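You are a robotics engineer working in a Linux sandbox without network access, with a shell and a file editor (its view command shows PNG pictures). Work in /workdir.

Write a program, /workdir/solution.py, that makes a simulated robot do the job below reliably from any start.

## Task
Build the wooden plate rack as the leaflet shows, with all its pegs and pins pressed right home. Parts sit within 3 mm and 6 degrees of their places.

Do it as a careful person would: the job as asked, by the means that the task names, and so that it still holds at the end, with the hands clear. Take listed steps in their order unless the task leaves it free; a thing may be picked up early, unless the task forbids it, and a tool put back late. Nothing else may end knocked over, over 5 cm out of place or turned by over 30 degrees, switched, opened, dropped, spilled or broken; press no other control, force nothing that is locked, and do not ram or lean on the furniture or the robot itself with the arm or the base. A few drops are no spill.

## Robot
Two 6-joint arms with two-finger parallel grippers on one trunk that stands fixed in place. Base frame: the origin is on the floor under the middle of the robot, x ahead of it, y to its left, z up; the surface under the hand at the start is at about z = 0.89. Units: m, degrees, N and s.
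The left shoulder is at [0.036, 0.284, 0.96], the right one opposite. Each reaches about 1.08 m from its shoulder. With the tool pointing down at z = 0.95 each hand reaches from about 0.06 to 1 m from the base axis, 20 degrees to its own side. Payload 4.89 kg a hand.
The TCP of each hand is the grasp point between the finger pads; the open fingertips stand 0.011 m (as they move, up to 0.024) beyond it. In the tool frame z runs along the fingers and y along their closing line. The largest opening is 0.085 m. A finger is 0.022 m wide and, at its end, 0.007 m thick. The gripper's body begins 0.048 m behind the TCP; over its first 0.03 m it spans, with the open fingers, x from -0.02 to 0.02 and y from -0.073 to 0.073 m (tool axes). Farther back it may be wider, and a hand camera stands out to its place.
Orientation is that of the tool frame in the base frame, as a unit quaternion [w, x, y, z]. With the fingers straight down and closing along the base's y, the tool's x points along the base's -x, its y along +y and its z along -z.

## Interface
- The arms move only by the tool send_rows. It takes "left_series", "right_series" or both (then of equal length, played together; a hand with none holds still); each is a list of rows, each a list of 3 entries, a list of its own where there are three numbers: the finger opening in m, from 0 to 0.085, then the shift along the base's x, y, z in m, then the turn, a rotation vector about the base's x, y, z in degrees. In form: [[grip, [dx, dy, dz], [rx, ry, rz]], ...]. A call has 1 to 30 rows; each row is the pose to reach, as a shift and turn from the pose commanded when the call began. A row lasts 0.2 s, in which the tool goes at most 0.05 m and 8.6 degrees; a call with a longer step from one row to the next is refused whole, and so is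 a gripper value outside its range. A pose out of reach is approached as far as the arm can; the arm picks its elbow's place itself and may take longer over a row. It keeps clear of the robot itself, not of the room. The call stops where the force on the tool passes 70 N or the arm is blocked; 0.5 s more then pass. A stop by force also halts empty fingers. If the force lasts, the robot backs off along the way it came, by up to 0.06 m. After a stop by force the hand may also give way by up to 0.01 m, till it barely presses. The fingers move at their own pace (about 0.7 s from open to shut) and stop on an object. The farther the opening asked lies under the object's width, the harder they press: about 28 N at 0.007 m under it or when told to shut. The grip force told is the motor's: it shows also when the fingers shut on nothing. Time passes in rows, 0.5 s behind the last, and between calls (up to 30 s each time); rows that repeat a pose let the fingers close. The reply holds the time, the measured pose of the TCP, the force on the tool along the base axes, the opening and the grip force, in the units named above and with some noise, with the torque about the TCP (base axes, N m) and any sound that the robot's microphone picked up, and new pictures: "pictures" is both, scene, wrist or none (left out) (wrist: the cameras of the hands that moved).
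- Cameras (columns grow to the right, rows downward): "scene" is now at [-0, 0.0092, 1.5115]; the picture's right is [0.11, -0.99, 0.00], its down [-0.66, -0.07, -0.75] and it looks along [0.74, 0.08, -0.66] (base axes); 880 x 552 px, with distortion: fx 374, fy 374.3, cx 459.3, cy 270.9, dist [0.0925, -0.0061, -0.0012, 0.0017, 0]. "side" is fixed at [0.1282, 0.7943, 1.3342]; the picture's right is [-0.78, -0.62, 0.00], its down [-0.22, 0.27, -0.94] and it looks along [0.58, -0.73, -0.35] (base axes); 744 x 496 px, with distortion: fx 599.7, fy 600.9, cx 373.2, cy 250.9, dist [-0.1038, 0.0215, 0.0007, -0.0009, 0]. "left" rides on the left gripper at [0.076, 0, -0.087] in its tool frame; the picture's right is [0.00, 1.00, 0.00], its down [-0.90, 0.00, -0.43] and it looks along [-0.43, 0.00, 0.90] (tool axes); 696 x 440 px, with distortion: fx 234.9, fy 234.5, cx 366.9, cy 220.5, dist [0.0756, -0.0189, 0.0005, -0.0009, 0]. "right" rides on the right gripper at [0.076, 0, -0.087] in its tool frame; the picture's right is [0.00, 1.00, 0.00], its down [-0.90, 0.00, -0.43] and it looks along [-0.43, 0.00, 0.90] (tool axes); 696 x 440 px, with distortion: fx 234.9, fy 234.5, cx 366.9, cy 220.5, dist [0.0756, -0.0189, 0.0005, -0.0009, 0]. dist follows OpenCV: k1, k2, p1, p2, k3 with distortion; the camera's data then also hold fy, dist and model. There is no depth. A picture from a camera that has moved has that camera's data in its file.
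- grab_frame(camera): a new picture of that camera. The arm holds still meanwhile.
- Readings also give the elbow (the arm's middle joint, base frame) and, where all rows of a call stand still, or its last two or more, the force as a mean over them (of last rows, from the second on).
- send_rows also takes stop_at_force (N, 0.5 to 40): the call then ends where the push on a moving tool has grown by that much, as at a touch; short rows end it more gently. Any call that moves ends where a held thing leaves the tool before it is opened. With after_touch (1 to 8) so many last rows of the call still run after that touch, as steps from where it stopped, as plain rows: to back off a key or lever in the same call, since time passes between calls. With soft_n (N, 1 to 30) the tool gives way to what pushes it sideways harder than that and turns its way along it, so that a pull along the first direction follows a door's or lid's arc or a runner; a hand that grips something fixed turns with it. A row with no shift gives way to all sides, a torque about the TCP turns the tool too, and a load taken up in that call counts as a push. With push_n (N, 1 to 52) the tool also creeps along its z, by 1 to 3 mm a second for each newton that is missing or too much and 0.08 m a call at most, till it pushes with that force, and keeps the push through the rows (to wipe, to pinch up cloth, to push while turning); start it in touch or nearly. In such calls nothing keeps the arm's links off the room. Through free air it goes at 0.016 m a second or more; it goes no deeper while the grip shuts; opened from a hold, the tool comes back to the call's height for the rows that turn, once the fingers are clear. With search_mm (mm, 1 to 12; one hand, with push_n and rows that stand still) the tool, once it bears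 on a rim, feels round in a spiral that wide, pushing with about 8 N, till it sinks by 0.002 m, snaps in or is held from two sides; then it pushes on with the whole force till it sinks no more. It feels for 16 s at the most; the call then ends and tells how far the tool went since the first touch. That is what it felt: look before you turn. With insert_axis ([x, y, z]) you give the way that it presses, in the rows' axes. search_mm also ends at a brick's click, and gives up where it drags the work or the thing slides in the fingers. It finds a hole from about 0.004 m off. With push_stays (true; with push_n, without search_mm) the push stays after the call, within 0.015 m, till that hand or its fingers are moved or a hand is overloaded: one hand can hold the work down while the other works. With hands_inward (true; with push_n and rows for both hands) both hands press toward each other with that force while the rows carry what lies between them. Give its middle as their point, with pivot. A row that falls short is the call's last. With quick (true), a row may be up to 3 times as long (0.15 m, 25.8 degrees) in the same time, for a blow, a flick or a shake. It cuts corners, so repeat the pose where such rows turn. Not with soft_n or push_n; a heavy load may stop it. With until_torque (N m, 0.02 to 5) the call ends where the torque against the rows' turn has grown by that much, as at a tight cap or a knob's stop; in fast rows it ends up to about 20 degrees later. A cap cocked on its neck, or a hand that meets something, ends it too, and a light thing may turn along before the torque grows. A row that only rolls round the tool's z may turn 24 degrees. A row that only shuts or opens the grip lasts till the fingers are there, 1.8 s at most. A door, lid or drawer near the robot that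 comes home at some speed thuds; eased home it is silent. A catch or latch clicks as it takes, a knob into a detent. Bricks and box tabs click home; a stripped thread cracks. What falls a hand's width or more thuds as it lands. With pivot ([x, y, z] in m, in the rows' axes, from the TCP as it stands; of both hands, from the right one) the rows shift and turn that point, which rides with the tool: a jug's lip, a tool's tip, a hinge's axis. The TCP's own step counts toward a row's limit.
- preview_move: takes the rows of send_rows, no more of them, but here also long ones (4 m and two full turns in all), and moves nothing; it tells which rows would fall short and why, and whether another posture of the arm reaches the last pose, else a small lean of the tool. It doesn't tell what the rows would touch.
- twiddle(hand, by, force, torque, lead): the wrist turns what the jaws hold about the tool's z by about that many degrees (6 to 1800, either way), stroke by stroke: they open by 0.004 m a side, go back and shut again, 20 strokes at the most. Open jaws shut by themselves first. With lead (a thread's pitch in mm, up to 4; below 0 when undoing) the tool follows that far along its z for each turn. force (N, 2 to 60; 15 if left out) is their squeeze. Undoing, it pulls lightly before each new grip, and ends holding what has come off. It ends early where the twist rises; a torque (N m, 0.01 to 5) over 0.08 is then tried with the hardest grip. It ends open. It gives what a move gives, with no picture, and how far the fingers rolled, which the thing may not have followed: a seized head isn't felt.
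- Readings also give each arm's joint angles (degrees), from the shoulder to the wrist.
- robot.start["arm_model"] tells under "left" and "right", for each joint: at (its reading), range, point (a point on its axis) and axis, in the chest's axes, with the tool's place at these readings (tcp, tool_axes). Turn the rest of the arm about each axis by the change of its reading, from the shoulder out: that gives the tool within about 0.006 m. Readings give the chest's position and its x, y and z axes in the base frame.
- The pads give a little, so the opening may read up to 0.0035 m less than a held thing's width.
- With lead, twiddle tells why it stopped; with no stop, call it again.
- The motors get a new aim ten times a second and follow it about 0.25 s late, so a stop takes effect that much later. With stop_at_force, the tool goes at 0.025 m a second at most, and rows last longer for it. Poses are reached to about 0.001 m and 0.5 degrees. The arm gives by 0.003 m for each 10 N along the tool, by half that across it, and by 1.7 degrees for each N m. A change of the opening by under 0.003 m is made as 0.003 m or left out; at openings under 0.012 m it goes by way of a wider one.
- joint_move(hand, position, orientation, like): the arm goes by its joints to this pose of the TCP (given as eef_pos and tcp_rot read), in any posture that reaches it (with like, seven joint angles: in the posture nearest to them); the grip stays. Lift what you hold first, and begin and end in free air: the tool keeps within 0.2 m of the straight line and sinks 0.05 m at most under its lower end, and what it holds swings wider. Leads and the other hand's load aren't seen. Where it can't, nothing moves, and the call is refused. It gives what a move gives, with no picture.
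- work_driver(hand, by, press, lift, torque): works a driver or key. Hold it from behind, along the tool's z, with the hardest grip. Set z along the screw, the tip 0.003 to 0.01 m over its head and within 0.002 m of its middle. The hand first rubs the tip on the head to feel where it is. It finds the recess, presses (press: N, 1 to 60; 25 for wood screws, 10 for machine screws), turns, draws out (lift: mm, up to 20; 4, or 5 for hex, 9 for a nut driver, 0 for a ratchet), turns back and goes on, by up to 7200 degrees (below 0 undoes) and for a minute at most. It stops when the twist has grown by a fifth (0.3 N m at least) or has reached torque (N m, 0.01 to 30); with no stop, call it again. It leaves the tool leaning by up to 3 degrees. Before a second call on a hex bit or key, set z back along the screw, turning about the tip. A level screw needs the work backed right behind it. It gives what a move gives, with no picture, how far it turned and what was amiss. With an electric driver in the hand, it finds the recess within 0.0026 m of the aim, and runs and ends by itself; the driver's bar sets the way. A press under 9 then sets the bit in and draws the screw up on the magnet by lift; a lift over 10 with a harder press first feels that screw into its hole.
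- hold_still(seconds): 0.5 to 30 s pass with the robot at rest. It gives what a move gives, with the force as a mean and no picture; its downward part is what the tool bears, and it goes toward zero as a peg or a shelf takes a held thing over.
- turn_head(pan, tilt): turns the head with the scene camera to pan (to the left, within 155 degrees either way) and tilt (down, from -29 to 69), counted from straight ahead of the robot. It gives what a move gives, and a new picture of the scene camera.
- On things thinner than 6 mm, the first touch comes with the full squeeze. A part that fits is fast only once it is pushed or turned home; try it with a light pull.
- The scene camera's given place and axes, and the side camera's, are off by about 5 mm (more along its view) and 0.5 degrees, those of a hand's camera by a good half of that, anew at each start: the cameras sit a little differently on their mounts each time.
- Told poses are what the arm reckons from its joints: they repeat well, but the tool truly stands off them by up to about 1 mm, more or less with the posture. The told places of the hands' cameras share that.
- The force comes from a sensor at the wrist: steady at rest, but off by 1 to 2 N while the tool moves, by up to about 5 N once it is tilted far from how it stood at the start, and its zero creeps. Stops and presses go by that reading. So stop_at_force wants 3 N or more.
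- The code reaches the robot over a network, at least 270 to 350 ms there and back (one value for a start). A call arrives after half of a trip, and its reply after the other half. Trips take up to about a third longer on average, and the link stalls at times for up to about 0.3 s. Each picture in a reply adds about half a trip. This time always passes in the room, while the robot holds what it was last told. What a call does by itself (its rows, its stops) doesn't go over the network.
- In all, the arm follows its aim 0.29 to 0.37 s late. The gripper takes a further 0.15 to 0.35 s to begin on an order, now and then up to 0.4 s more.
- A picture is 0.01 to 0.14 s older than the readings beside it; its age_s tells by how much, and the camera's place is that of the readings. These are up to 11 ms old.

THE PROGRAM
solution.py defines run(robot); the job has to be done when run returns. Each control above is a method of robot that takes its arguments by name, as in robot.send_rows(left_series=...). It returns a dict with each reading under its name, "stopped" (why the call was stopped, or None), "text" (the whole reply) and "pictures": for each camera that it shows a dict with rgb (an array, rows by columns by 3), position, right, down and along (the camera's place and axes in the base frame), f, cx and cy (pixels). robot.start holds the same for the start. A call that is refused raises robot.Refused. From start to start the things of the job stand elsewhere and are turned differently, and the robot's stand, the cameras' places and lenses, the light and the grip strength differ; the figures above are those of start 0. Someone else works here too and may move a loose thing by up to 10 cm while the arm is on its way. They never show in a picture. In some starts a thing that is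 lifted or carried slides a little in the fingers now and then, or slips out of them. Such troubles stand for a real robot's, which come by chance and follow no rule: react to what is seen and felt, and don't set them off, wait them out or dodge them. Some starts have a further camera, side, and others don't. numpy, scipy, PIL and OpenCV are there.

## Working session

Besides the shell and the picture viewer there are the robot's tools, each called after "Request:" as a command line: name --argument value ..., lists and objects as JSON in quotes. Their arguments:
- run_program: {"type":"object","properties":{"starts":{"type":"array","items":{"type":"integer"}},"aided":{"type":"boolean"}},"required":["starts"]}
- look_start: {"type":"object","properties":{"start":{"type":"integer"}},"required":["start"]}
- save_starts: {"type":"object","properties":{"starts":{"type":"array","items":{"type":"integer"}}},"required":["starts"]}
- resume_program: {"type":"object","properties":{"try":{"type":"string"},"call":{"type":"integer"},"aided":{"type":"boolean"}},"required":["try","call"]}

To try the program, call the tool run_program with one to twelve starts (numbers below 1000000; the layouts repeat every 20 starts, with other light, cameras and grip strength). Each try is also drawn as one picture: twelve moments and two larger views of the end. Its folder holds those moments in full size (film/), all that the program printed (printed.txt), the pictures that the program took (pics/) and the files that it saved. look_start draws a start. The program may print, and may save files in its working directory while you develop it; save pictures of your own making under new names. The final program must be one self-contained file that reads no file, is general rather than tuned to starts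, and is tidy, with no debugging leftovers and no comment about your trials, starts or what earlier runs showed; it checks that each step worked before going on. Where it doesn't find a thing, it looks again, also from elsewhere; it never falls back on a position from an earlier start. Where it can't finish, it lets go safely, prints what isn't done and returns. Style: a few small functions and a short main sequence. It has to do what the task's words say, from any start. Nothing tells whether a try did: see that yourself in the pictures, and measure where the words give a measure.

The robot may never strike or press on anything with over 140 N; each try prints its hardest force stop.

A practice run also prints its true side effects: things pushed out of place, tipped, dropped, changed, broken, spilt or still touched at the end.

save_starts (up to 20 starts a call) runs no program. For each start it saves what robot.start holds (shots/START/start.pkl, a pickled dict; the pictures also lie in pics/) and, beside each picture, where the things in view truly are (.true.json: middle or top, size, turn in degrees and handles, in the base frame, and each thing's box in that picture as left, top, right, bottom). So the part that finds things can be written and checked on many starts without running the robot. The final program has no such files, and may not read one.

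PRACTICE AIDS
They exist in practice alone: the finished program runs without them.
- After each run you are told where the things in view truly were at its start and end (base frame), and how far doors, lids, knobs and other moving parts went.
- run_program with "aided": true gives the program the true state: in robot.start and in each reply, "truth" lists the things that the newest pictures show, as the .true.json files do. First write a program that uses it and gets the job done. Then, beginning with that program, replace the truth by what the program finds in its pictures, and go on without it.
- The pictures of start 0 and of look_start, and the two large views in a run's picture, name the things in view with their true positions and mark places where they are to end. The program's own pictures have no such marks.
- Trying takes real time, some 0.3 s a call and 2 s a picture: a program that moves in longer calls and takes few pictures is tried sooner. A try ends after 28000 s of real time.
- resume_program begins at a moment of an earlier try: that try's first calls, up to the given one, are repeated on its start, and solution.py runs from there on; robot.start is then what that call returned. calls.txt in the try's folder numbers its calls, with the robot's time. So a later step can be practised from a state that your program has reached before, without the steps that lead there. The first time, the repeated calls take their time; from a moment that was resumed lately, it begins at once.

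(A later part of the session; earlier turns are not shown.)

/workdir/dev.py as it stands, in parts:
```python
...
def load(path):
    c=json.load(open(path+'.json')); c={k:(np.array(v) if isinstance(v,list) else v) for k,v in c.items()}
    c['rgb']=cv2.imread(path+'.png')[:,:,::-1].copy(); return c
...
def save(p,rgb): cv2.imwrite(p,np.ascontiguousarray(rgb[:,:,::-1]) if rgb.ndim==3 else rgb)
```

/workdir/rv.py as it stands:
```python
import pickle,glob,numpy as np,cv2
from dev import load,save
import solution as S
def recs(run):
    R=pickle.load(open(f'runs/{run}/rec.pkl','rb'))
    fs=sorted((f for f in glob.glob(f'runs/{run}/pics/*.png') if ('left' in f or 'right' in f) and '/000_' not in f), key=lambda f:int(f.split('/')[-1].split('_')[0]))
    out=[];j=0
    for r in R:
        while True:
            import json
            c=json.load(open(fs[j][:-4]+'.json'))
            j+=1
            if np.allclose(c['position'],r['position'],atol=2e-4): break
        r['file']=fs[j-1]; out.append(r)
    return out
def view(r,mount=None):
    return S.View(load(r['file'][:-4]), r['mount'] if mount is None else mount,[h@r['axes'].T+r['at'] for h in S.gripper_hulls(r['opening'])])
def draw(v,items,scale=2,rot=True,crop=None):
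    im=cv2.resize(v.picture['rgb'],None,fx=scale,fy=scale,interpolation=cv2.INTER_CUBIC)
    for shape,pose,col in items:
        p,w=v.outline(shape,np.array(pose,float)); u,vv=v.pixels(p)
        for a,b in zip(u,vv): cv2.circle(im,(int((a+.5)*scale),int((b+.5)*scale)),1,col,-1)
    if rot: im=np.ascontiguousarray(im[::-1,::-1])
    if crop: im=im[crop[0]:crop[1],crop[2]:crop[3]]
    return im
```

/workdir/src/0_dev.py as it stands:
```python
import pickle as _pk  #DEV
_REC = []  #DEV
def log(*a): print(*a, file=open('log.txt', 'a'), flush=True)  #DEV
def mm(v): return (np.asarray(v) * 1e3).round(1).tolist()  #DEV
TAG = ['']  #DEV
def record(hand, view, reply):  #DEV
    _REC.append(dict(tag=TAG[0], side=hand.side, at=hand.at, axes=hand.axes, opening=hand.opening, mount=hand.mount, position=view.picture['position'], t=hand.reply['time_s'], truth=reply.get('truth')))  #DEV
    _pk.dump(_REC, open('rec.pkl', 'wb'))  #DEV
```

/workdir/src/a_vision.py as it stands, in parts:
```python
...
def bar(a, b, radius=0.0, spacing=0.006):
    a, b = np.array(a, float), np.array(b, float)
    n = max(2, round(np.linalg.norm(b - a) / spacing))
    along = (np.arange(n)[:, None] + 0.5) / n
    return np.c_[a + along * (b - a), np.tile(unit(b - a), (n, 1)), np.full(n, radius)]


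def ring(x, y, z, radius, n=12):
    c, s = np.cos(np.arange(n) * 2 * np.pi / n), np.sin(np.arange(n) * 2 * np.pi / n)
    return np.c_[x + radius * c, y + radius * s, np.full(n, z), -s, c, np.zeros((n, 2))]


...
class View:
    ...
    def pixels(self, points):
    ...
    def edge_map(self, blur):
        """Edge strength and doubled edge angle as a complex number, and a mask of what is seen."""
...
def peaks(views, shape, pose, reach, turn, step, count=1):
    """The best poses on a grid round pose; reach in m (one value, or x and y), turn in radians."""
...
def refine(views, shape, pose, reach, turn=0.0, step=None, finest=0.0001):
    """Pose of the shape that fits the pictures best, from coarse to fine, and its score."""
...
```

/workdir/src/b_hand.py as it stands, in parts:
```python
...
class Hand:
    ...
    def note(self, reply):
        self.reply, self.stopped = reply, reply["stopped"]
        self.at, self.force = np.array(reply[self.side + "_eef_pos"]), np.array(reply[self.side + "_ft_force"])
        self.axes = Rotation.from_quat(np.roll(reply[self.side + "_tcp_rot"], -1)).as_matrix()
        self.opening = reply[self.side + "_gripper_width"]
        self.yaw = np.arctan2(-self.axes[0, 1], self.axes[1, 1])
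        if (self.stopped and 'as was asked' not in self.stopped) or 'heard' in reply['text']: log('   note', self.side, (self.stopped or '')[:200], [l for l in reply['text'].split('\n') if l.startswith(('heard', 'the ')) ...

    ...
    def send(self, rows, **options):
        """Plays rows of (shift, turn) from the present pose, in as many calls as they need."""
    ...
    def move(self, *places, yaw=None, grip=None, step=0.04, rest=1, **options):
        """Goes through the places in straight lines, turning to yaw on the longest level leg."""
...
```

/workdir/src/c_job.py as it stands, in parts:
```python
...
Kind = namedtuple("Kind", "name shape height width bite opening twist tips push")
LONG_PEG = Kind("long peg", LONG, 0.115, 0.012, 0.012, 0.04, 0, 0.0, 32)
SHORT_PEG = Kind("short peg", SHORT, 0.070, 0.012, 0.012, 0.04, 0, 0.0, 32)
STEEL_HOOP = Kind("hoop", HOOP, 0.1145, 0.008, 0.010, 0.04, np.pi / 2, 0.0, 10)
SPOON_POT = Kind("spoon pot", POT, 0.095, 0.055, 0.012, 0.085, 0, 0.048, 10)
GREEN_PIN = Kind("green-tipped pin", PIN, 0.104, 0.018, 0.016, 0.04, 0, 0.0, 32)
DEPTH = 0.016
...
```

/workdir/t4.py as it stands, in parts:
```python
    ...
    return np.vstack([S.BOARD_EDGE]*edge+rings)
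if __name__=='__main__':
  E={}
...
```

View /workdir/v/a.png

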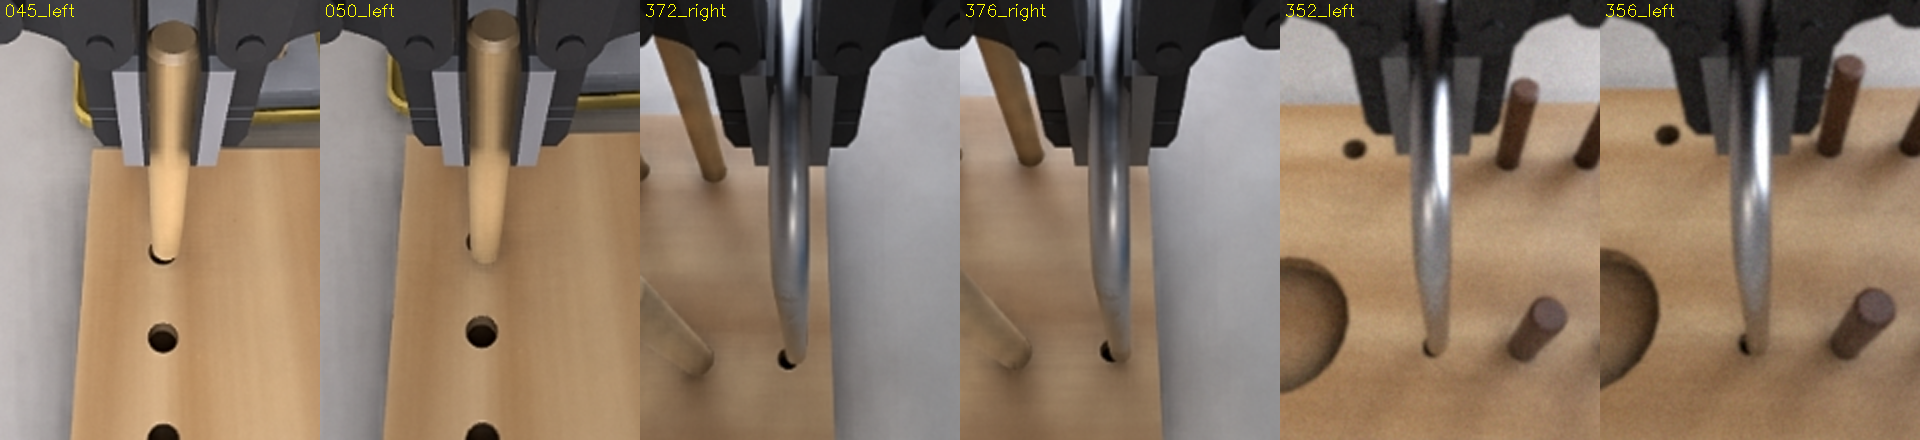

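```bash
cd /workdir && cat > t5.py <<'E'
from rv import *
import sys,copy,re
KINDS={k.name:k for k in (S.LONG_PEG,S.SHORT_PEG,S.STEEL_HOOP,S.SPOON_POT,S.GREEN_PIN)}
FOOT={'long peg':(0,.006),'short peg':(0,.006),'green-tipped pin':(0,.006),'hoop':(.045,.004),'spoon pot':(0,.028)}
def toolview(r):
    v=view(r); v.edge_map(0); w=copy.copy(v); w.eye=(v.eye-r['at'])@r['axes']; w.axes=v.axes@r['axes']; return w
def foot(kind,z):
    x,rad=FOOT[kind.name]
    arc=S.ring(x,0,z-0.001,rad,40); arc=arc[arc[:,0]>x+0.3*rad]
    return np.vstack([S.bar((x,0,z-0.025),(x,0,z-0.002),rad,0.002),arc,arc])
if __name__=='__main__':
  D={}
  for run in sys.argv[1:]:
    R=recs(run)
    for i,r in enumerate(R):
        if r['tag'].startswith('near'):
            kind=KINDS[r['tag'][5:]]
            rs=[R[i-2],R[i-1],r]; vs=[toolview(q) for q in rs]
            sh=foot(kind,kind.height-kind.bite)
            fits=[S.refine([v],sh,(0,0,0),0.005,step=0.0005) for v in vs]+[S.refine(vs,sh,(0,0,0),0.005,step=0.0005)]
            if len(sys.argv)<=3: print(kind.name[:5],r['side'][0],' | '.join('%5.1f %5.1f (%.2f)'%(*(p[:2]*1e3),s) for p,s in fits))
            D.setdefault(kind.name,[]).append([[*(p[:2]*1e3),s] for p,s in fits])
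  for k,v in D.items():
    v=np.array(v); d=abs(v[:,:3,:2]-v[:,3:,:2])
    print(k,len(v),'joint mean',v[:,3].mean(0).round(2),'sd',v[:,3].std(0).round(2),'minscore',v[:,3,2].min().round(2),'outliers per view',(d.max(2)>0.7).sum(0),'med',np.median(d,0).round(2).tolist())
E
python3 t5.py 007_start8 008_start17; time python3 t5.py 007_start{5,6,7,9,10} 008_start{11,12,13,14,15,16,18,19}
```

```text
long  l   0.4   0.2 (0.44) |   4.0   0.8 (0.30) |   4.9  -0.5 (0.44) |  -0.6   0.8 (0.35)
long  l   0.0   0.2 (0.44) |  -1.0   1.1 (0.34) |   3.3   0.4 (0.44) |  -0.8   0.8 (0.37)
long  l   0.2   0.1 (0.44) |  -0.8   0.9 (0.37) |   3.6  -1.6 (0.16) |  -0.4   0.6 (0.26)
long  l   0.2   0.4 (0.32) |   4.4   0.7 (0.28) |   2.6  -1.3 (0.14) |  -0.9   0.4 (0.17)
long  l  -0.6   0.6 (0.39) |  -1.6   1.3 (0.37) |   3.3   0.8 (0.15) |  -1.3   0.9 (0.24)
long  l  -0.4   0.4 (0.38) |   3.5   1.3 (0.30) |   3.8   3.4 (0.15) |  -1.7   0.4 (0.20)
short r  -0.6   0.7 (0.54) |  -0.3  -0.8 (0.54) |   4.8  -1.3 (0.11) |  -0.5  -0.1 (0.32)
short r  -0.4   0.9 (0.56) |  -0.1  -0.1 (0.57) |  -3.4   1.0 (0.13) |  -0.3   0.2 (0.33)
short r   0.0   0.4 (0.57) |  -0.4  -0.8 (0.54) |   5.6  -0.6 (0.59) |  -0.4  -0.2 (0.45)
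short r  -0.2   0.7 (0.46) |   0.1  -0.8 (0.51) |   4.9  -0.4 (0.58) |  -0.3  -0.2 (0.36)
hoop l  -1.2   0.1 (0.38) |  -0.1  -1.6 (0.32) |   1.4   0.2 (0.39) |  -0.8  -0.9 (0.26)
long  l   0.9  -1.0 (0.52) |   2.7  -1.3 (0.44) |   5.5  -0.6 (0.48) |   0.2  -1.1 (0.42)
long  l  -0.1  -0.9 (0.52) |  -0.6  -1.1 (0.51) |   4.7  -0.8 (0.57) |  -0.5  -1.0 (0.49)
long  l  -0.6  -1.1 (0.53) |   4.1  -0.8 (0.41) |   4.9   2.1 (0.15) |  -1.1  -0.8 (0.33)
long  l  -0.8  -0.9 (0.43) |   4.5  -1.3 (0.40) |   5.2  -1.6 (0.17) |  -1.2  -0.9 (0.32)
long  l  -0.2  -0.8 (0.51) |   3.0  -0.8 (0.41) |   5.6   3.1 (0.16) |  -0.6  -0.9 (0.32)
long  l   0.7  -0.9 (0.48) |   3.4  -1.0 (0.47) |  -5.9  -1.0 (0.22) |   0.2  -0.9 (0.35)
short r  -0.2   0.4 (0.53) |   0.4   0.1 (0.58) |   5.0  -5.2 (0.13) |   0.1   0.0 (0.35)
short r   0.1   0.1 (0.54) |  -0.1   0.0 (0.58) |   5.1  -3.5 (0.10) |   0.0   0.1 (0.37)
short r  -0.7   0.2 (0.56) |  -0.8   0.1 (0.53) |   5.6   0.2 (0.61) |  -0.8   0.1 (0.49)
short r  -0.4   0.0 (0.48) |  -0.4  -0.1 (0.53) |   5.9   0.1 (0.58) |  -0.6   0.0 (0.46)
hoop l   0.7   0.1 (0.42) |  -1.1   0.9 (0.51) |   2.9   0.2 (0.62) |  -0.9   0.9 (0.38)
hoop r   0.4   0.8 (0.43) |   0.5  -2.1 (0.39) |   3.4   0.9 (0.47) |   0.8  -2.1 (0.26)
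long peg 12 joint mean [-0.72 -0.15  0.32] sd [0.56 0.81 0.09] minscore 0.17 outliers per view [ 5  8 12] med [[0.62, 0.09], [3.38, 0.25], [5.38, 0.97]]
short peg 8 joint mean [-0.34 -0.02  0.39] sd [0.27 0.16 0.06] minscore 0.32 outliers per view [2 0 8] med [[0.12, 0.5], [0.16, 0.22], [5.28, 0.56]]
hoop 3 joint mean [-0.31 -0.71  0.3 ] sd [0.75 1.21 0.06] minscore 0.26 outliers per view [3 1 3] med [[0.44, 1.0], [0.25, 0.0], [2.63, 1.19]]
long peg 73 joint mean [-0.18  0.05  0.36] sd [1.25 0.38 0.07] minscore 0.23 outliers per view [ 8 47 69] med [[0.25, 0.12], [2.31, 0.25], [4.69, 0.31]]
short peg 48 joint mean [-0.3  -0.06  0.39] sd [0.55 0.81 0.06] minscore 0.27 outliers per view [ 6  5 44] med [[0.19, 0.19], [0.19, 0.13], [5.69, 0.5]]
hoop 24 joint mean [-0.5   0.35  0.34] sd [1.06 0.76 0.04] minscore 0.27 outliers per view [10  1 23] med [[0.41, 0.47], [0.13, 0.16], [2.56, 0.56]]
spoon pot 12 joint mean [-1.44 -0.58  0.36] sd [1.36 1.8  0.05] minscore 0.28 outliers per view [ 2  5 11] med [[0.19, 0.09], [0.25, 0.31], [4.06, 1.28]]
green-tipped pin 24 joint mean [-0.25 -0.02  0.4 ] sd [0.55 0.72 0.05] minscore 0.32 outliers per view [ 4  0 22] med [[0.25, 0.25], [0.25, 0.13], [5.0, 0.31]]
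real	1m7.866s
user	1m7.618s
sys	0m0.581s
```

```bash
cd /workdir && python3 - <<'E'
from t5 import *
R=recs('007_start8')
ims=[]
idx=[i for i,r in enumerate(R) if r['tag'].startswith('near')]
for i in [idx[2],idx[3],idx[6],idx[7],idx[10]]:
    col=[]
    for r in R[i-2:i+1]:
        kind=KINDS[r['tag'].split(' ',1)[1]]
        v=toolview(r); sh=foot(kind,kind.height-kind.bite)
        u,w=v.pixels(np.array([FOOT[kind.name][0],0,kind.height-kind.bite])); u,w=int(u),int(w)
        im=draw(v,[(sh[::2],(0,0,0),(255,0,0))],scale=6,rot=False)
        col.append(im[(w-20)*6:(w+36)*6,(u-30)*6:(u+30)*6][::-1,::-1])
    ims.append(np.vstack(col))
save('v/a.png',np.hstack(ims))
E
```

```text
(no output)
```

View /workdir/v/a.png

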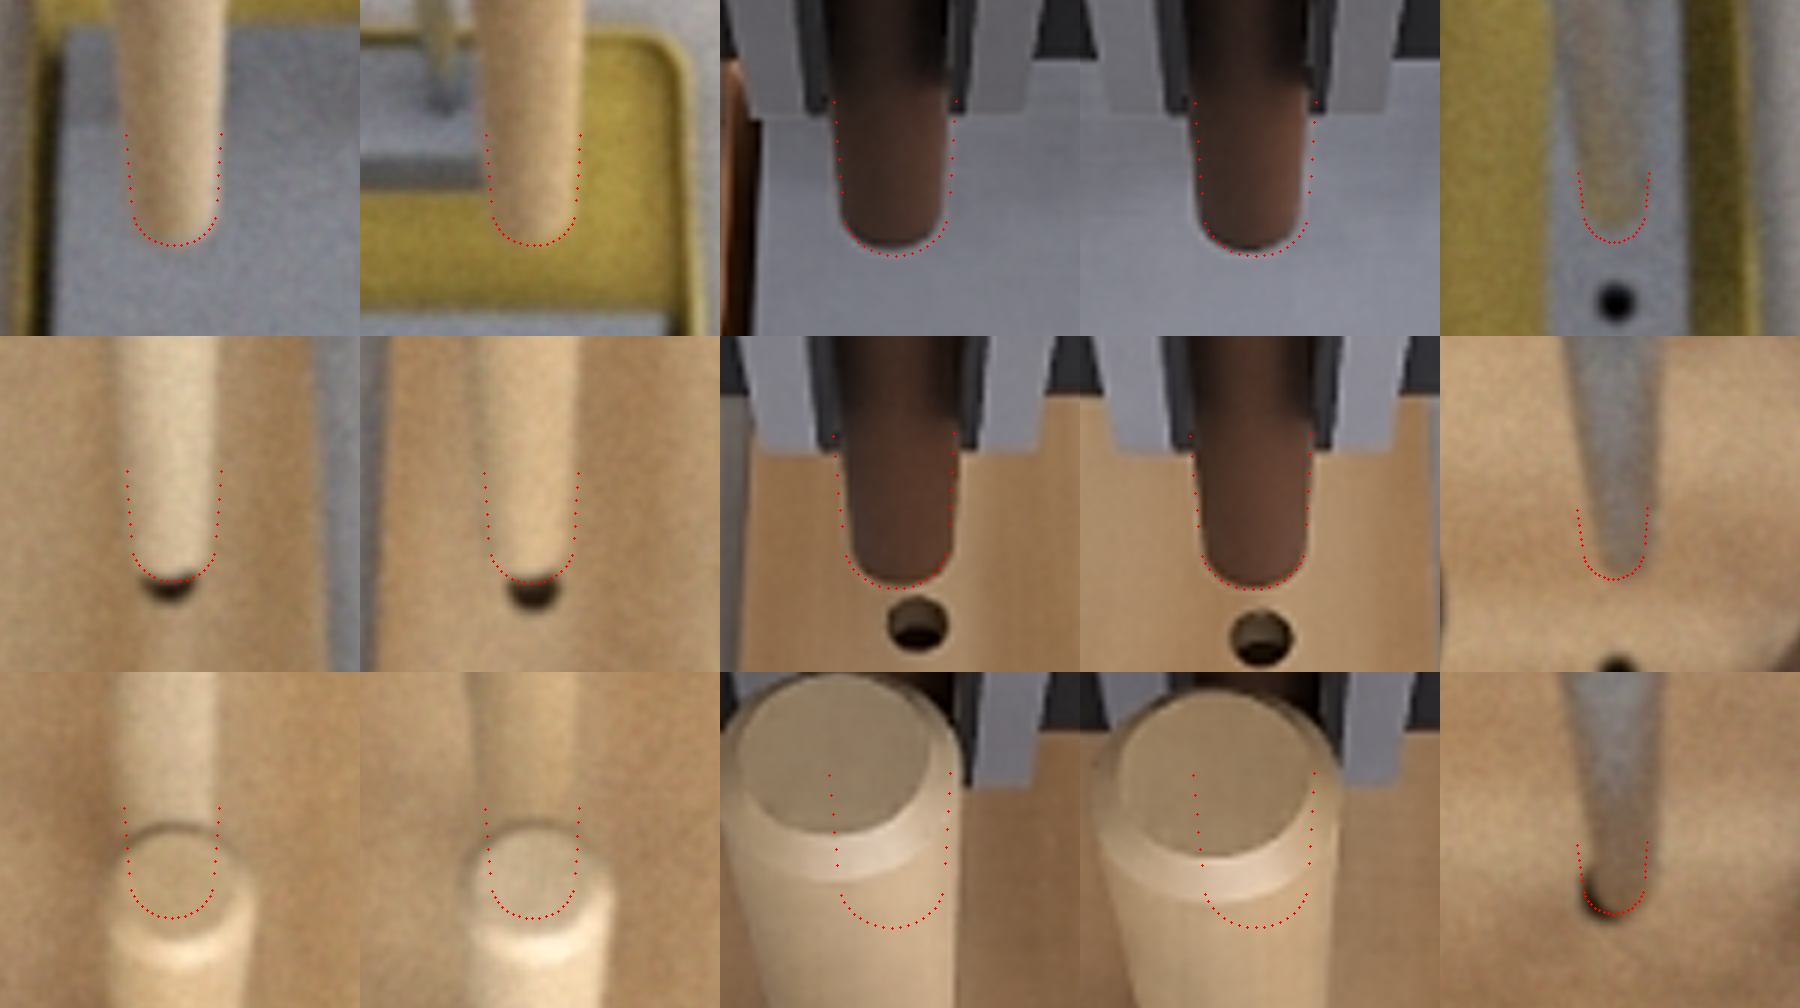

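```bash
cd /workdir && python3 - <<'E'
from t5 import *
from scipy.spatial.transform import Rotation
R=recs('007_start8')+recs('008_start17')
D={}
for r in R:
    p=load(r['file'][:-4]); A=np.array([p[k] for k in('right','down','along')])@r['axes']
    D.setdefault(r['tag'].split()[0],[]).append(np.r_[(p['position']-r['at'])@r['axes']*1e3,A[2]*1e3,A[0]*1e3])
np.set_printoptions(suppress=True,linewidth=200)
for k,v in D.items(): print(k,len(v),np.median(v,0).round(2),np.std(v,0).round(2))
print(np.array(D['over'])[6:11].round(2)); print(np.array(D['held'])[6:11].round(2))
print({k:v for k,v in p.items() if k!='rgb'})
E
```

```text
calib 20 [  76.63   -0.15  -87.25 -430.12    0.1   902.82   -0.23 1000.01   -0.15] [0.95 0.96 0.41 0.87 1.42 0.41 0.98 0.03 1.55]
pick 46 [  76.87   -0.13  -87.32 -429.83    0.08  902.88   -0.1  1000.01   -0.34] [0.98 0.93 0.4  1.13 1.28 0.54 0.83 0.03 1.29]
held 23 [  76.38    0.17  -87.16 -429.98    0.58  902.84    0.01 1000.01   -0.6 ] [0.97 0.86 0.47 0.72 1.27 0.33 0.76 0.02 1.36]
over 23 [  76.     -0.23  -87.34 -429.5     0.15  903.09   -0.31 1000.     -0.45] [0.93 0.87 0.45 1.07 1.12 0.5  0.54 0.04 1.25]
near 23 [  76.05   -0.3   -87.36 -429.49    0.59  903.07   -0.19  999.99   -0.66] [0.91 0.8  0.43 0.85 1.23 0.4  0.62 0.04 1.21]
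searched 18 [  75.85   -0.32  -87.38 -429.86   -0.3   902.9    -0.15 1000.      0.04] [0.77 0.98 0.36 1.09 1.08 0.53 0.56 0.03 1.2 ]
[[  75.32   -0.49  -88.1  -428.43    0.15  903.64   -0.91  999.99   -0.72]
 [  74.92   -0.04  -87.8  -427.53   -0.83  903.96   -0.19  999.99    0.72]
 [  74.93   -0.39  -88.01 -428.59   -0.66  903.45   -0.33  999.95    0.67]
 [  75.23   -0.3   -87.62 -429.2    -1.66  903.29   -0.51  999.93    1.63]
 [  77.28   -0.01  -87.09 -430.74   -1.91  902.47    0.48 1000.      2.42]]
[[  75.12    0.82  -87.95 -429.8     0.2   902.86    0.3  1000.     -0.1 ]
 [  74.97    1.1   -88.15 -428.79   -1.5   903.39    0.01 1000.      1.7 ]
 [  75.52    0.75  -88.05 -429.7    -0.88  902.96   -0.1  1000.02    0.89]
 [  75.33    0.88  -87.65 -430.72   -0.61  902.53   -0.4  1000.      0.5 ]
 [  75.61    1.01  -87.07 -429.3     0.38  903.19   -1.09  999.98   -1.02]]
{'position': array([0.3205, 0.2118, 1.1059]), 'right': array([ 1.    , -0.0003, -0.0048]), 'down': array([ 0.0017, -0.9041,  0.4273]), 'along': array([-0.0045, -0.4273, -0.9041]), 'f': 234.9, 'cx': 366.9, 'cy': 220.5, 'fy': 234.5, 'dist': array([ 0.0756, -0.0189,  0.0005, -0.0009,  0.    ]), 'model': 'radial', 'age_s': 0.025}
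```

```bash
cd /workdir && cp solution.py keep_v2.py && cat src/0_dev.py src/a_vision.py src/b_hand.py > solution.py && cat >> solution.py <<'E'
def run(robot):
    np.set_printoptions(suppress=True,linewidth=200)
    h=Hand(robot,'left')
    def cam(rep=None):
        p=(rep or robot.grab_frame(camera='left'))['pictures']['left']
        return mm((np.array(p['position'])-h.at)@h.axes)
    print('start',cam(robot.start))
    for tgt,yaw in (((0.6,0.3,1.1),0.0),((0.5,0.1,1.1),0.5),((0.5,0.1,1.06),0.5),((0.502,0.1,1.06),0.5),((0.502,0.098,1.06),0.5),((0.501,0.099,1.06),0.5),((0.7,0.4,1.08),-1.0)):
        tgt=np.array(tgt)
        h.move(tgt,yaw=yaw); a=h.at
        print('err',mm(h.at-tgt),np.degrees(h.yaw-yaw).round(2),'cam',cam(),cam(),end=' ')
        h.note(robot.hold_still(seconds=0.5)); print('| still',mm(h.at-tgt),cam(),end=' ')
        h.note(robot.hold_still(seconds=2)); print('| still',mm(h.at-tgt),cam(),end=' ')
        h.send([(np.zeros(3),np.eye(3))],pictures='wrist'); print('| rows',mm(h.at-tgt),cam(h.reply))
E
```

```text
(no output)
```

Request:
run_program --starts '[8]' --aided true

```text
start 8: the program ran to its end; ended at 65 s after 56 calls; force stops 0; side effects: none; picture: runs/009_start8/film.png
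truly, at the start (base frame, m): plate rack board middle [0.575, 0.013, 0.902], turned 52.0 degrees; steel hoop middle [0.672, 0.361, 0.952], turned 1.0 degrees; steel hoop middle [0.71, -0.295, 0.951], turned 0.0 degrees; steel spoon pot middle [0.698, -0.43, 0.941], turned -90.0 degrees; long peg middle [0.519, 0.424, 0.951], turned -89.0 degrees; long peg middle [0.52, 0.358, 0.951], turned -89.0 degrees; long peg middle [0.521, 0.292, 0.951], turned -89.0 degrees; long peg middle [0.596, 0.425, 0.951], turned -89.0 degrees; long peg middle [0.597, 0.359, 0.951], turned -89.0 degrees; long peg middle [0.598, 0.293, 0.951], turned -89.0 degrees; short peg middle [0.558, -0.234, 0.929], turned -90.0 degrees; short peg middle [0.558, -0.3, 0.929], turned -90.0 degrees; short peg middle [0.558, -0.366, 0.929], turned -90.0 degrees; short peg middle [0.635, -0.234, 0.929], turned -90.0 degrees; green-tipped pin middle [0.635, -0.3, 0.946], turned -90.0 degrees; green-tipped pin middle [0.635, -0.366, 0.946], turned -90.0 degrees
truly, at the end (base frame, m): plate rack board middle [0.575, 0.013, 0.902], turned 52.0 degrees; steel hoop middle [0.672, 0.361, 0.952], turned 1.0 degrees; steel hoop middle [0.71, -0.295, 0.951], turned 0.0 degrees; steel spoon pot middle [0.698, -0.43, 0.941], turned -90.0 degrees; long peg middle [0.519, 0.424, 0.951], turned -89.0 degrees; long peg middle [0.52, 0.358, 0.951], turned -89.0 degrees; long peg middle [0.521, 0.292, 0.951], turned -89.0 degrees; long peg middle [0.596, 0.425, 0.951], turned -89.0 degrees; long peg middle [0.597, 0.359, 0.951], turned -89.0 degrees; long peg middle [0.598, 0.293, 0.951], turned -89.0 degrees; short peg middle [0.558, -0.234, 0.929], turned -90.0 degrees; short peg middle [0.558, -0.3, 0.929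], turned -90.0 degrees; short peg middle [0.558, -0.366, 0.929], turned -90.0 degrees; short peg middle [0.635, -0.234, 0.929], turned -90.0 degrees; green-tipped pin middle [0.635, -0.3, 0.946], turned -90.0 degrees; green-tipped pin middle [0.635, -0.366, 0.946], turned -90.0 degrees
start [77.2, 0.7, -86.8]
err [-0.3, 0.3, 0.0] -0.0 cam [77.1, 0.2, -87.1] [77.2, 0.2, -87.2] | still [-0.3, 0.3, 0.0] [77.2, 0.4, -87.2] | still [-0.3, 0.3, 0.0] [77.2, 0.4, -87.2] | rows [-0.3, 0.3, 0.0] [77.2, 0.4, -87.2]
err [-0.1, -0.4, 0.2] -0.16 cam [76.4, 1.1, -87.0] [76.4, 1.2, -87.1] | still [0.1, -0.1, 0.2] [76.8, 1.0, -86.9] | still [0.1, -0.1, 0.2] [76.8, 1.0, -86.8] | rows [0.1, -0.1, 0.2] [76.8, 1.0, -86.9]
err [0.3, -0.2, 0.0] 0.31 cam [77.1, 1.1, -87.2] [77.1, 1.1, -87.2] | still [0.2, -0.2, 0.1] [77.0, 1.0, -87.1] | still [0.2, -0.2, 0.1] [77.0, 1.0, -87.1] | rows [0.2, -0.2, 0.1] [77.0, 1.0, -87.1]
err [0.2, -0.1, 0.3] -0.16 cam [77.0, 1.1, -87.0] [77.0, 1.1, -87.0] | still [0.2, -0.2, 0.3] [77.0, 1.2, -87.0] | still [0.2, -0.2, 0.3] [77.0, 1.2, -87.0] | rows [0.2, -0.2, 0.3] [77.0, 1.2, -87.0]
err [-0.1, -0.3, -0.7] -0.16 cam [76.6, 1.1, -87.1] [76.6, 1.1, -87.1] | still [-0.1, -0.3, -0.7] [76.6, 1.1, -87.1] | still [-0.1, -0.3, -0.7] [76.6, 1.1, -87.1] | rows [-0.1, -0.3, -0.7] [76.6, 1.1, -87.1]
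err [-0.4, 0.2, 0.4] 0.31 cam [76.8, 0.7, -87.1] [76.8, 0.7, -87.1] | still [-0.4, 0.1, 0.4] [76.7, 0.8, -87.1] | still [-0.4, 0.1, 0.4] [76.7, 0.8, -87.1] | rows [-0.4, 0.1, 0.4] [76.7, 0.8, -87.1]
err [0.7, 1.0, -0.1] -0.19 cam [77.2, -0.9, -87.0] [77.2, -1.1, -87.0] | still [0.4, 0.6, -0.1] [77.4, -0.5, -87.0] | still [0.4, 0.6, -0.1] [77.4, -0.5, -87.0] | rows [0.4, 0.6, -0.1] [77.4, -0.5, -87.0]
```

```bash
cd /workdir && cp keep_v2.py solution.py && python3 - <<'E'
s=open('t5.py').read()
s=s.replace("w.eye=(v.eye-r['at'])@r['axes']; w.axes=v.axes@r['axes']; return w","""A=np.array([v.picture[k] for k in('right','down','along')]); Rt=A.T@CAM; at=v.picture['position']-Rt@[.076,0,-.087]
    w.eye=(v.eye-at)@Rt; w.axes=v.axes@Rt; return w""").replace("def toolview","CAM=np.array([[0,1,0],[-.90286,0,-.42993],[-.42993,0,.90286]])\ndef toolview")
open('t5.py','w').write(s)
E
python3 t5.py 007_start8 008_start17 | cut -c1-75; python3 - <<'E'
from t5 import *
for run in ('007_start5','007_start6','007_start7','007_start9','008_start11','008_start12','008_start14','008_start16','008_start18'):
    R=recs(run); out={}
    for r in R:
        if r['tag'].startswith('held'):
            kind=KINDS[r['tag'][5:]]
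            p,s=S.refine([toolview(r)],foot(kind,kind.height-kind.bite),(0,0,0),0.004,step=0.0005)
            out.setdefault(r['side'],[]).append('%s%.1f,%.1f'%(kind.name[0] if 'peg' not in kind.name else '',p[0]*1e3,p[1]*1e3))
    print(run[4:],' || '.join(' '.join(v) for v in out.values()))
E
```

```text
long  l  -0.9   0.0 (0.44) |   3.6  -0.8 (0.30) |   4.5  -1.5 (0.44) |  -1.
long  l  -1.4  -0.1 (0.44) |   3.6   0.1 (0.34) |   2.7  -0.8 (0.44) |  -1.
long  l  -1.2  -0.3 (0.44) |  -1.3  -0.4 (0.37) |   3.1  -2.4 (0.16) |  -1.
long  l  -1.2   0.0 (0.32) |   4.2  -0.1 (0.28) |   2.3  -2.3 (0.14) |  -1.
long  l  -1.8   0.1 (0.39) |  -1.9   0.1 (0.37) |   2.7  -0.3 (0.15) |  -1.
long  l  -1.9  -0.3 (0.38) |   3.5  -0.1 (0.30) |   3.3   2.4 (0.15) |  -1.
short r   0.6  -0.2 (0.53) |   0.6  -0.2 (0.53) |  -4.8   3.6 (0.10) |   0.
short r   0.9   0.0 (0.56) |   0.9   0.1 (0.57) |  -2.0   1.6 (0.13) |   0.
short r   0.9  -0.2 (0.57) |   1.0  -0.2 (0.54) |   0.6  -0.3 (0.36) |   0.
short r   0.9  -0.1 (0.46) |   0.9  -0.2 (0.51) |   0.7  -0.4 (0.37) |   0.
hoop l  -1.0  -1.1 (0.38) |  -1.1  -1.1 (0.32) |   0.2   0.6 (0.39) |  -1.5
long  l   0.9  -0.1 (0.52) |   3.0  -0.6 (0.44) |   5.9   0.3 (0.48) |   0.
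long  l   0.1  -0.1 (0.52) |  -0.2  -0.1 (0.50) |   5.2  -0.1 (0.57) |  -0.
long  l  -0.5  -0.1 (0.53) |   4.6  -0.3 (0.40) |   5.2   2.8 (0.15) |  -0.
long  l  -0.5  -0.1 (0.43) |   4.9  -0.5 (0.39) |   5.6  -0.9 (0.17) |  -0.
long  l   0.0   0.0 (0.51) |   3.7  -0.2 (0.40) |   5.7   3.9 (0.16) |  -0.
long  l   1.1  -0.1 (0.48) |   3.8  -0.2 (0.47) |  -5.9  -0.2 (0.24) |   0.
short r  -1.0   0.2 (0.52) |  -1.1   0.2 (0.57) |   5.9  -4.8 (0.14) |  -1.
short r  -1.2   0.1 (0.54) |  -1.1   0.2 (0.57) |   4.0  -3.4 (0.10) |  -1.
short r  -1.8   0.4 (0.55) |  -1.8   0.1 (0.52) |   4.2   0.3 (0.60) |  -1.
short r  -1.8   0.1 (0.48) |  -1.8   0.0 (0.52) |   4.6   0.0 (0.57) |  -1.
hoop l  -0.6   0.6 (0.42) |  -0.6   0.4 (0.51) |   3.6  -0.3 (0.62) |  -0.6
hoop r   0.6  -0.8 (0.43) |   0.4  -0.8 (0.39) |   2.7   2.2 (0.47) |   0.4
long peg 12 joint mean [-0.8  -0.11  0.33] sd [0.84 0.14 0.08] minscore 0.2
short peg 8 joint mean [-0.34 -0.01  0.42] sd [1.18 0.18 0.05] minscore 0.3
hoop 3 joint mean [-0.56 -0.46  0.39] sd [0.77 0.69 0.06] minscore 0.32 out
start5 0.0,0.2 0.3,0.2 -0.2,0.1 0.3,0.2 0.7,0.3 0.0,0.2 h-1.4,0.9 || -1.1,0.3 -1.2,0.1 -1.1,-0.2 -0.4,0.1 h-0.1,-0.2 s-1.5,0.2 g-0.7,-0.6 g0.0,-0.8
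start6 -0.8,-0.1 0.0,-0.1 -0.1,-0.1 -0.5,-0.1 -0.1,-0.1 -0.6,-0.1 h0.4,0.7 || 0.4,0.2 0.8,0.1 0.1,0.0 0.6,0.1 h-1.1,1.7 s-2.7,3.1 g1.1,0.4 g0.6,0.6
start7 0.3,0.1 0.7,0.1 0.1,0.2 0.8,0.1 -0.2,0.2 0.1,0.2 h-0.8,0.9 || -0.8,-0.2 -0.8,-0.2 -0.9,-0.2 -0.6,0.1 h-3.5,0.4 s-1.8,0.6 g-0.2,0.8 g-1.5,0.8
start9 -1.9,-0.4 -1.9,-0.4 -1.2,-0.4 -1.1,-0.4 -1.4,-0.4 -0.9,-0.4 h0.1,-0.8 || 1.4,-0.1 0.9,-0.1 0.5,-0.1 1.6,-0.2 h0.4,1.1 s0.1,-0.2 g0.2,-1.4 g1.1,-0.7
start11 -1.7,-0.1 -1.6,-0.1 -1.9,-0.2 -1.6,-0.1 -2.9,-0.2 -2.6,-0.2 h0.1,-1.3 || 1.2,-0.1 0.4,0.0 1.4,0.0 1.3,0.1 h0.1,0.9 s1.4,0.0 g0.8,-1.6 g1.1,-0.1
start12 1.4,0.1 0.8,0.1 1.0,0.2 0.4,0.1 0.6,-0.1 1.3,-0.4 h-0.8,1.2 || -2.2,0.1 -0.9,0.6 -0.4,0.5 -0.5,0.4 h-0.8,-1.3 s-1.6,0.2 g-0.8,0.4 g-0.2,0.1
start14 -1.5,-0.2 -1.4,-0.4 -2.1,-0.2 -1.8,0.1 -1.6,0.0 -1.5,0.1 h0.1,-0.1 || 0.7,0.0 0.9,0.0 0.6,0.0 0.8,-0.1 h0.2,0.8 s-0.7,0.8 g0.8,-0.9 g0.8,-1.2
start16 0.0,-0.4 0.7,-0.1 0.7,-0.4 0.2,-0.4 -0.6,-0.4 0.2,-0.4 h0.5,-0.2 || 1.2,-0.1 0.4,0.1 0.1,-0.1 -0.1,0.1 h-1.1,0.6 s0.2,-0.2 g0.8,0.8 g0.7,0.2
start18 -0.9,-0.4 -0.2,-0.4 -0.4,-0.3 -0.4,-0.4 0.0,-0.3 -0.2,-0.4 h-0.3,1.1 || 0.8,0.2 0.8,0.2 0.4,0.2 0.7,0.8 h-2.8,1.4 s-0.3,-0.4 g0.4,1.2 g0.5,1.3
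```

```bash
cd /workdir && ls runs/007_start6/film; python3 - <<'E'
from t5 import *
import pickle
from scipy.spatial.transform import Rotation
np.set_printoptions(suppress=True,linewidth=200)
V=[]
for s in range(20):
    st=pickle.load(open(f'shots/{s}/start.pkl','rb'))
    for side in('left','right'):
        p=st['pictures'][side];A=Rotation.from_quat(np.roll(st[side+'_tcp_rot'],-1)).as_matrix()
        V.append(np.r_[(np.array(p['position'])-st[side+'_eef_pos'])@A*1e3,np.array(p['along'])@A*1e3,p['f']])
V=np.array(V);print(V.mean(0).round(2),V.std(0).round(2),V.min(0).round(1),V.max(0).round(1))
print([(j) for j in zip(st['arm_model']['left']['at'],st['arm_model']['left']['range'])])
for run in ('007_start5','007_start6','007_start7','007_start8','007_start9','008_start11','008_start12','008_start17','008_start18'):
    R=recs(run); out=[]
    for r in R:
        if r['tag'] in('over hoop',):
            kind=KINDS['hoop'];v=toolview(r)
            p,s=S.refine([v],foot(kind,kind.height-kind.bite),(0,0,0),0.004,step=0.0005)
            ys=[]
            for z0 in (0.015,0.04,0.065):
                (pp,ss),=S.peaks([v],S.bar((0.045,0,z0),(0.045,0,z0+0.02),0.004,0.002),np.zeros(3),(0,0.003),0,0.0001)[0]
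                ys.append('%.1f(%.2f)'%(pp[1]*1e3,ss))
            out.append('%s tip %.1f,%.1f'%(' '.join(ys),p[0]*1e3,p[1]*1e3))
    print(run[4:],' || '.join(out))
E
for f in runs/008_start1{1,2,3,4,6,8,9}/log.txt; do grep -c snap $f; done | tr '\n' ' '
```

```text
00_0s.png
01_44s.png
02_81s.png
03_106s.png
04_150s.png
05_221s.png
06_311s.png
07_435s.png
08_599s.png
09_703s.png
10_824s.png
11_889s.png
[  76.24    0.05  -87.44 -430.41    0.07  902.64  234.9 ] [0.83 0.76 0.37 0.77 1.03 0.36 0.  ] [  75.2   -1.2  -88.1 -432.4   -2.4  901.7  234.9] [  77.9    1.3  -86.8 -428.7    1.9  903.4  234.9]
[(18.8, [-170.0, 170.0]), (-3.36, [-95.0, 112.0]), (0.0, [0.0, 0.0]), (81.7, [2.0, 164.0]), (78.41, [-66.0, 273.0]), (89.95, [-170.0, 170.0]), (18.81, [-175.0, 175.0])]
start5 0.6(0.53) 0.7(0.49) 0.9(0.41) tip -1.4,1.0 || 0.3(0.52) 0.1(0.53) -0.1(0.47) tip -0.2,-0.2
start6 0.4(0.53) 0.5(0.52) 0.6(0.45) tip 0.4,0.6 || 0.2(0.45) 0.6(0.42) 0.9(0.40) tip -1.2,1.2
start7 0.5(0.42) 0.6(0.48) 0.8(0.47) tip -0.8,0.9 || 0.0(0.39) 0.2(0.41) 0.2(0.43) tip -3.7,0.4
start8 -0.3(0.39) -0.6(0.43) -0.9(0.35) tip -1.1,-1.1
start9 -0.3(0.38) -0.3(0.34) -0.3(0.34) tip -0.2,-0.4 || 0.5(0.38) 0.7(0.41) 1.0(0.39) tip 0.4,1.2
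start11 -0.4(0.42) -0.7(0.42) -1.1(0.37) tip -0.2,-1.6 || 0.3(0.47) 0.5(0.43) 0.6(0.38) tip 0.1,0.8
start12 0.6(0.41) 0.7(0.44) 0.8(0.43) tip -0.8,1.0 || -0.1(0.36) -0.6(0.43) -0.9(0.43) tip -0.9,-1.2
start17 -0.1(0.56) 0.1(0.60) 0.2(0.52) tip -0.6,0.4 || 0.2(0.54) -0.2(0.52) -0.5(0.46) tip 0.4,-0.8
start18 0.2(0.40) 0.5(0.42) 0.8(0.37) tip -0.3,0.9 || 0.7(0.36) 0.9(0.36) 1.2(0.33) tip -2.8,1.4
12 12 12 12 12 12 12 
```

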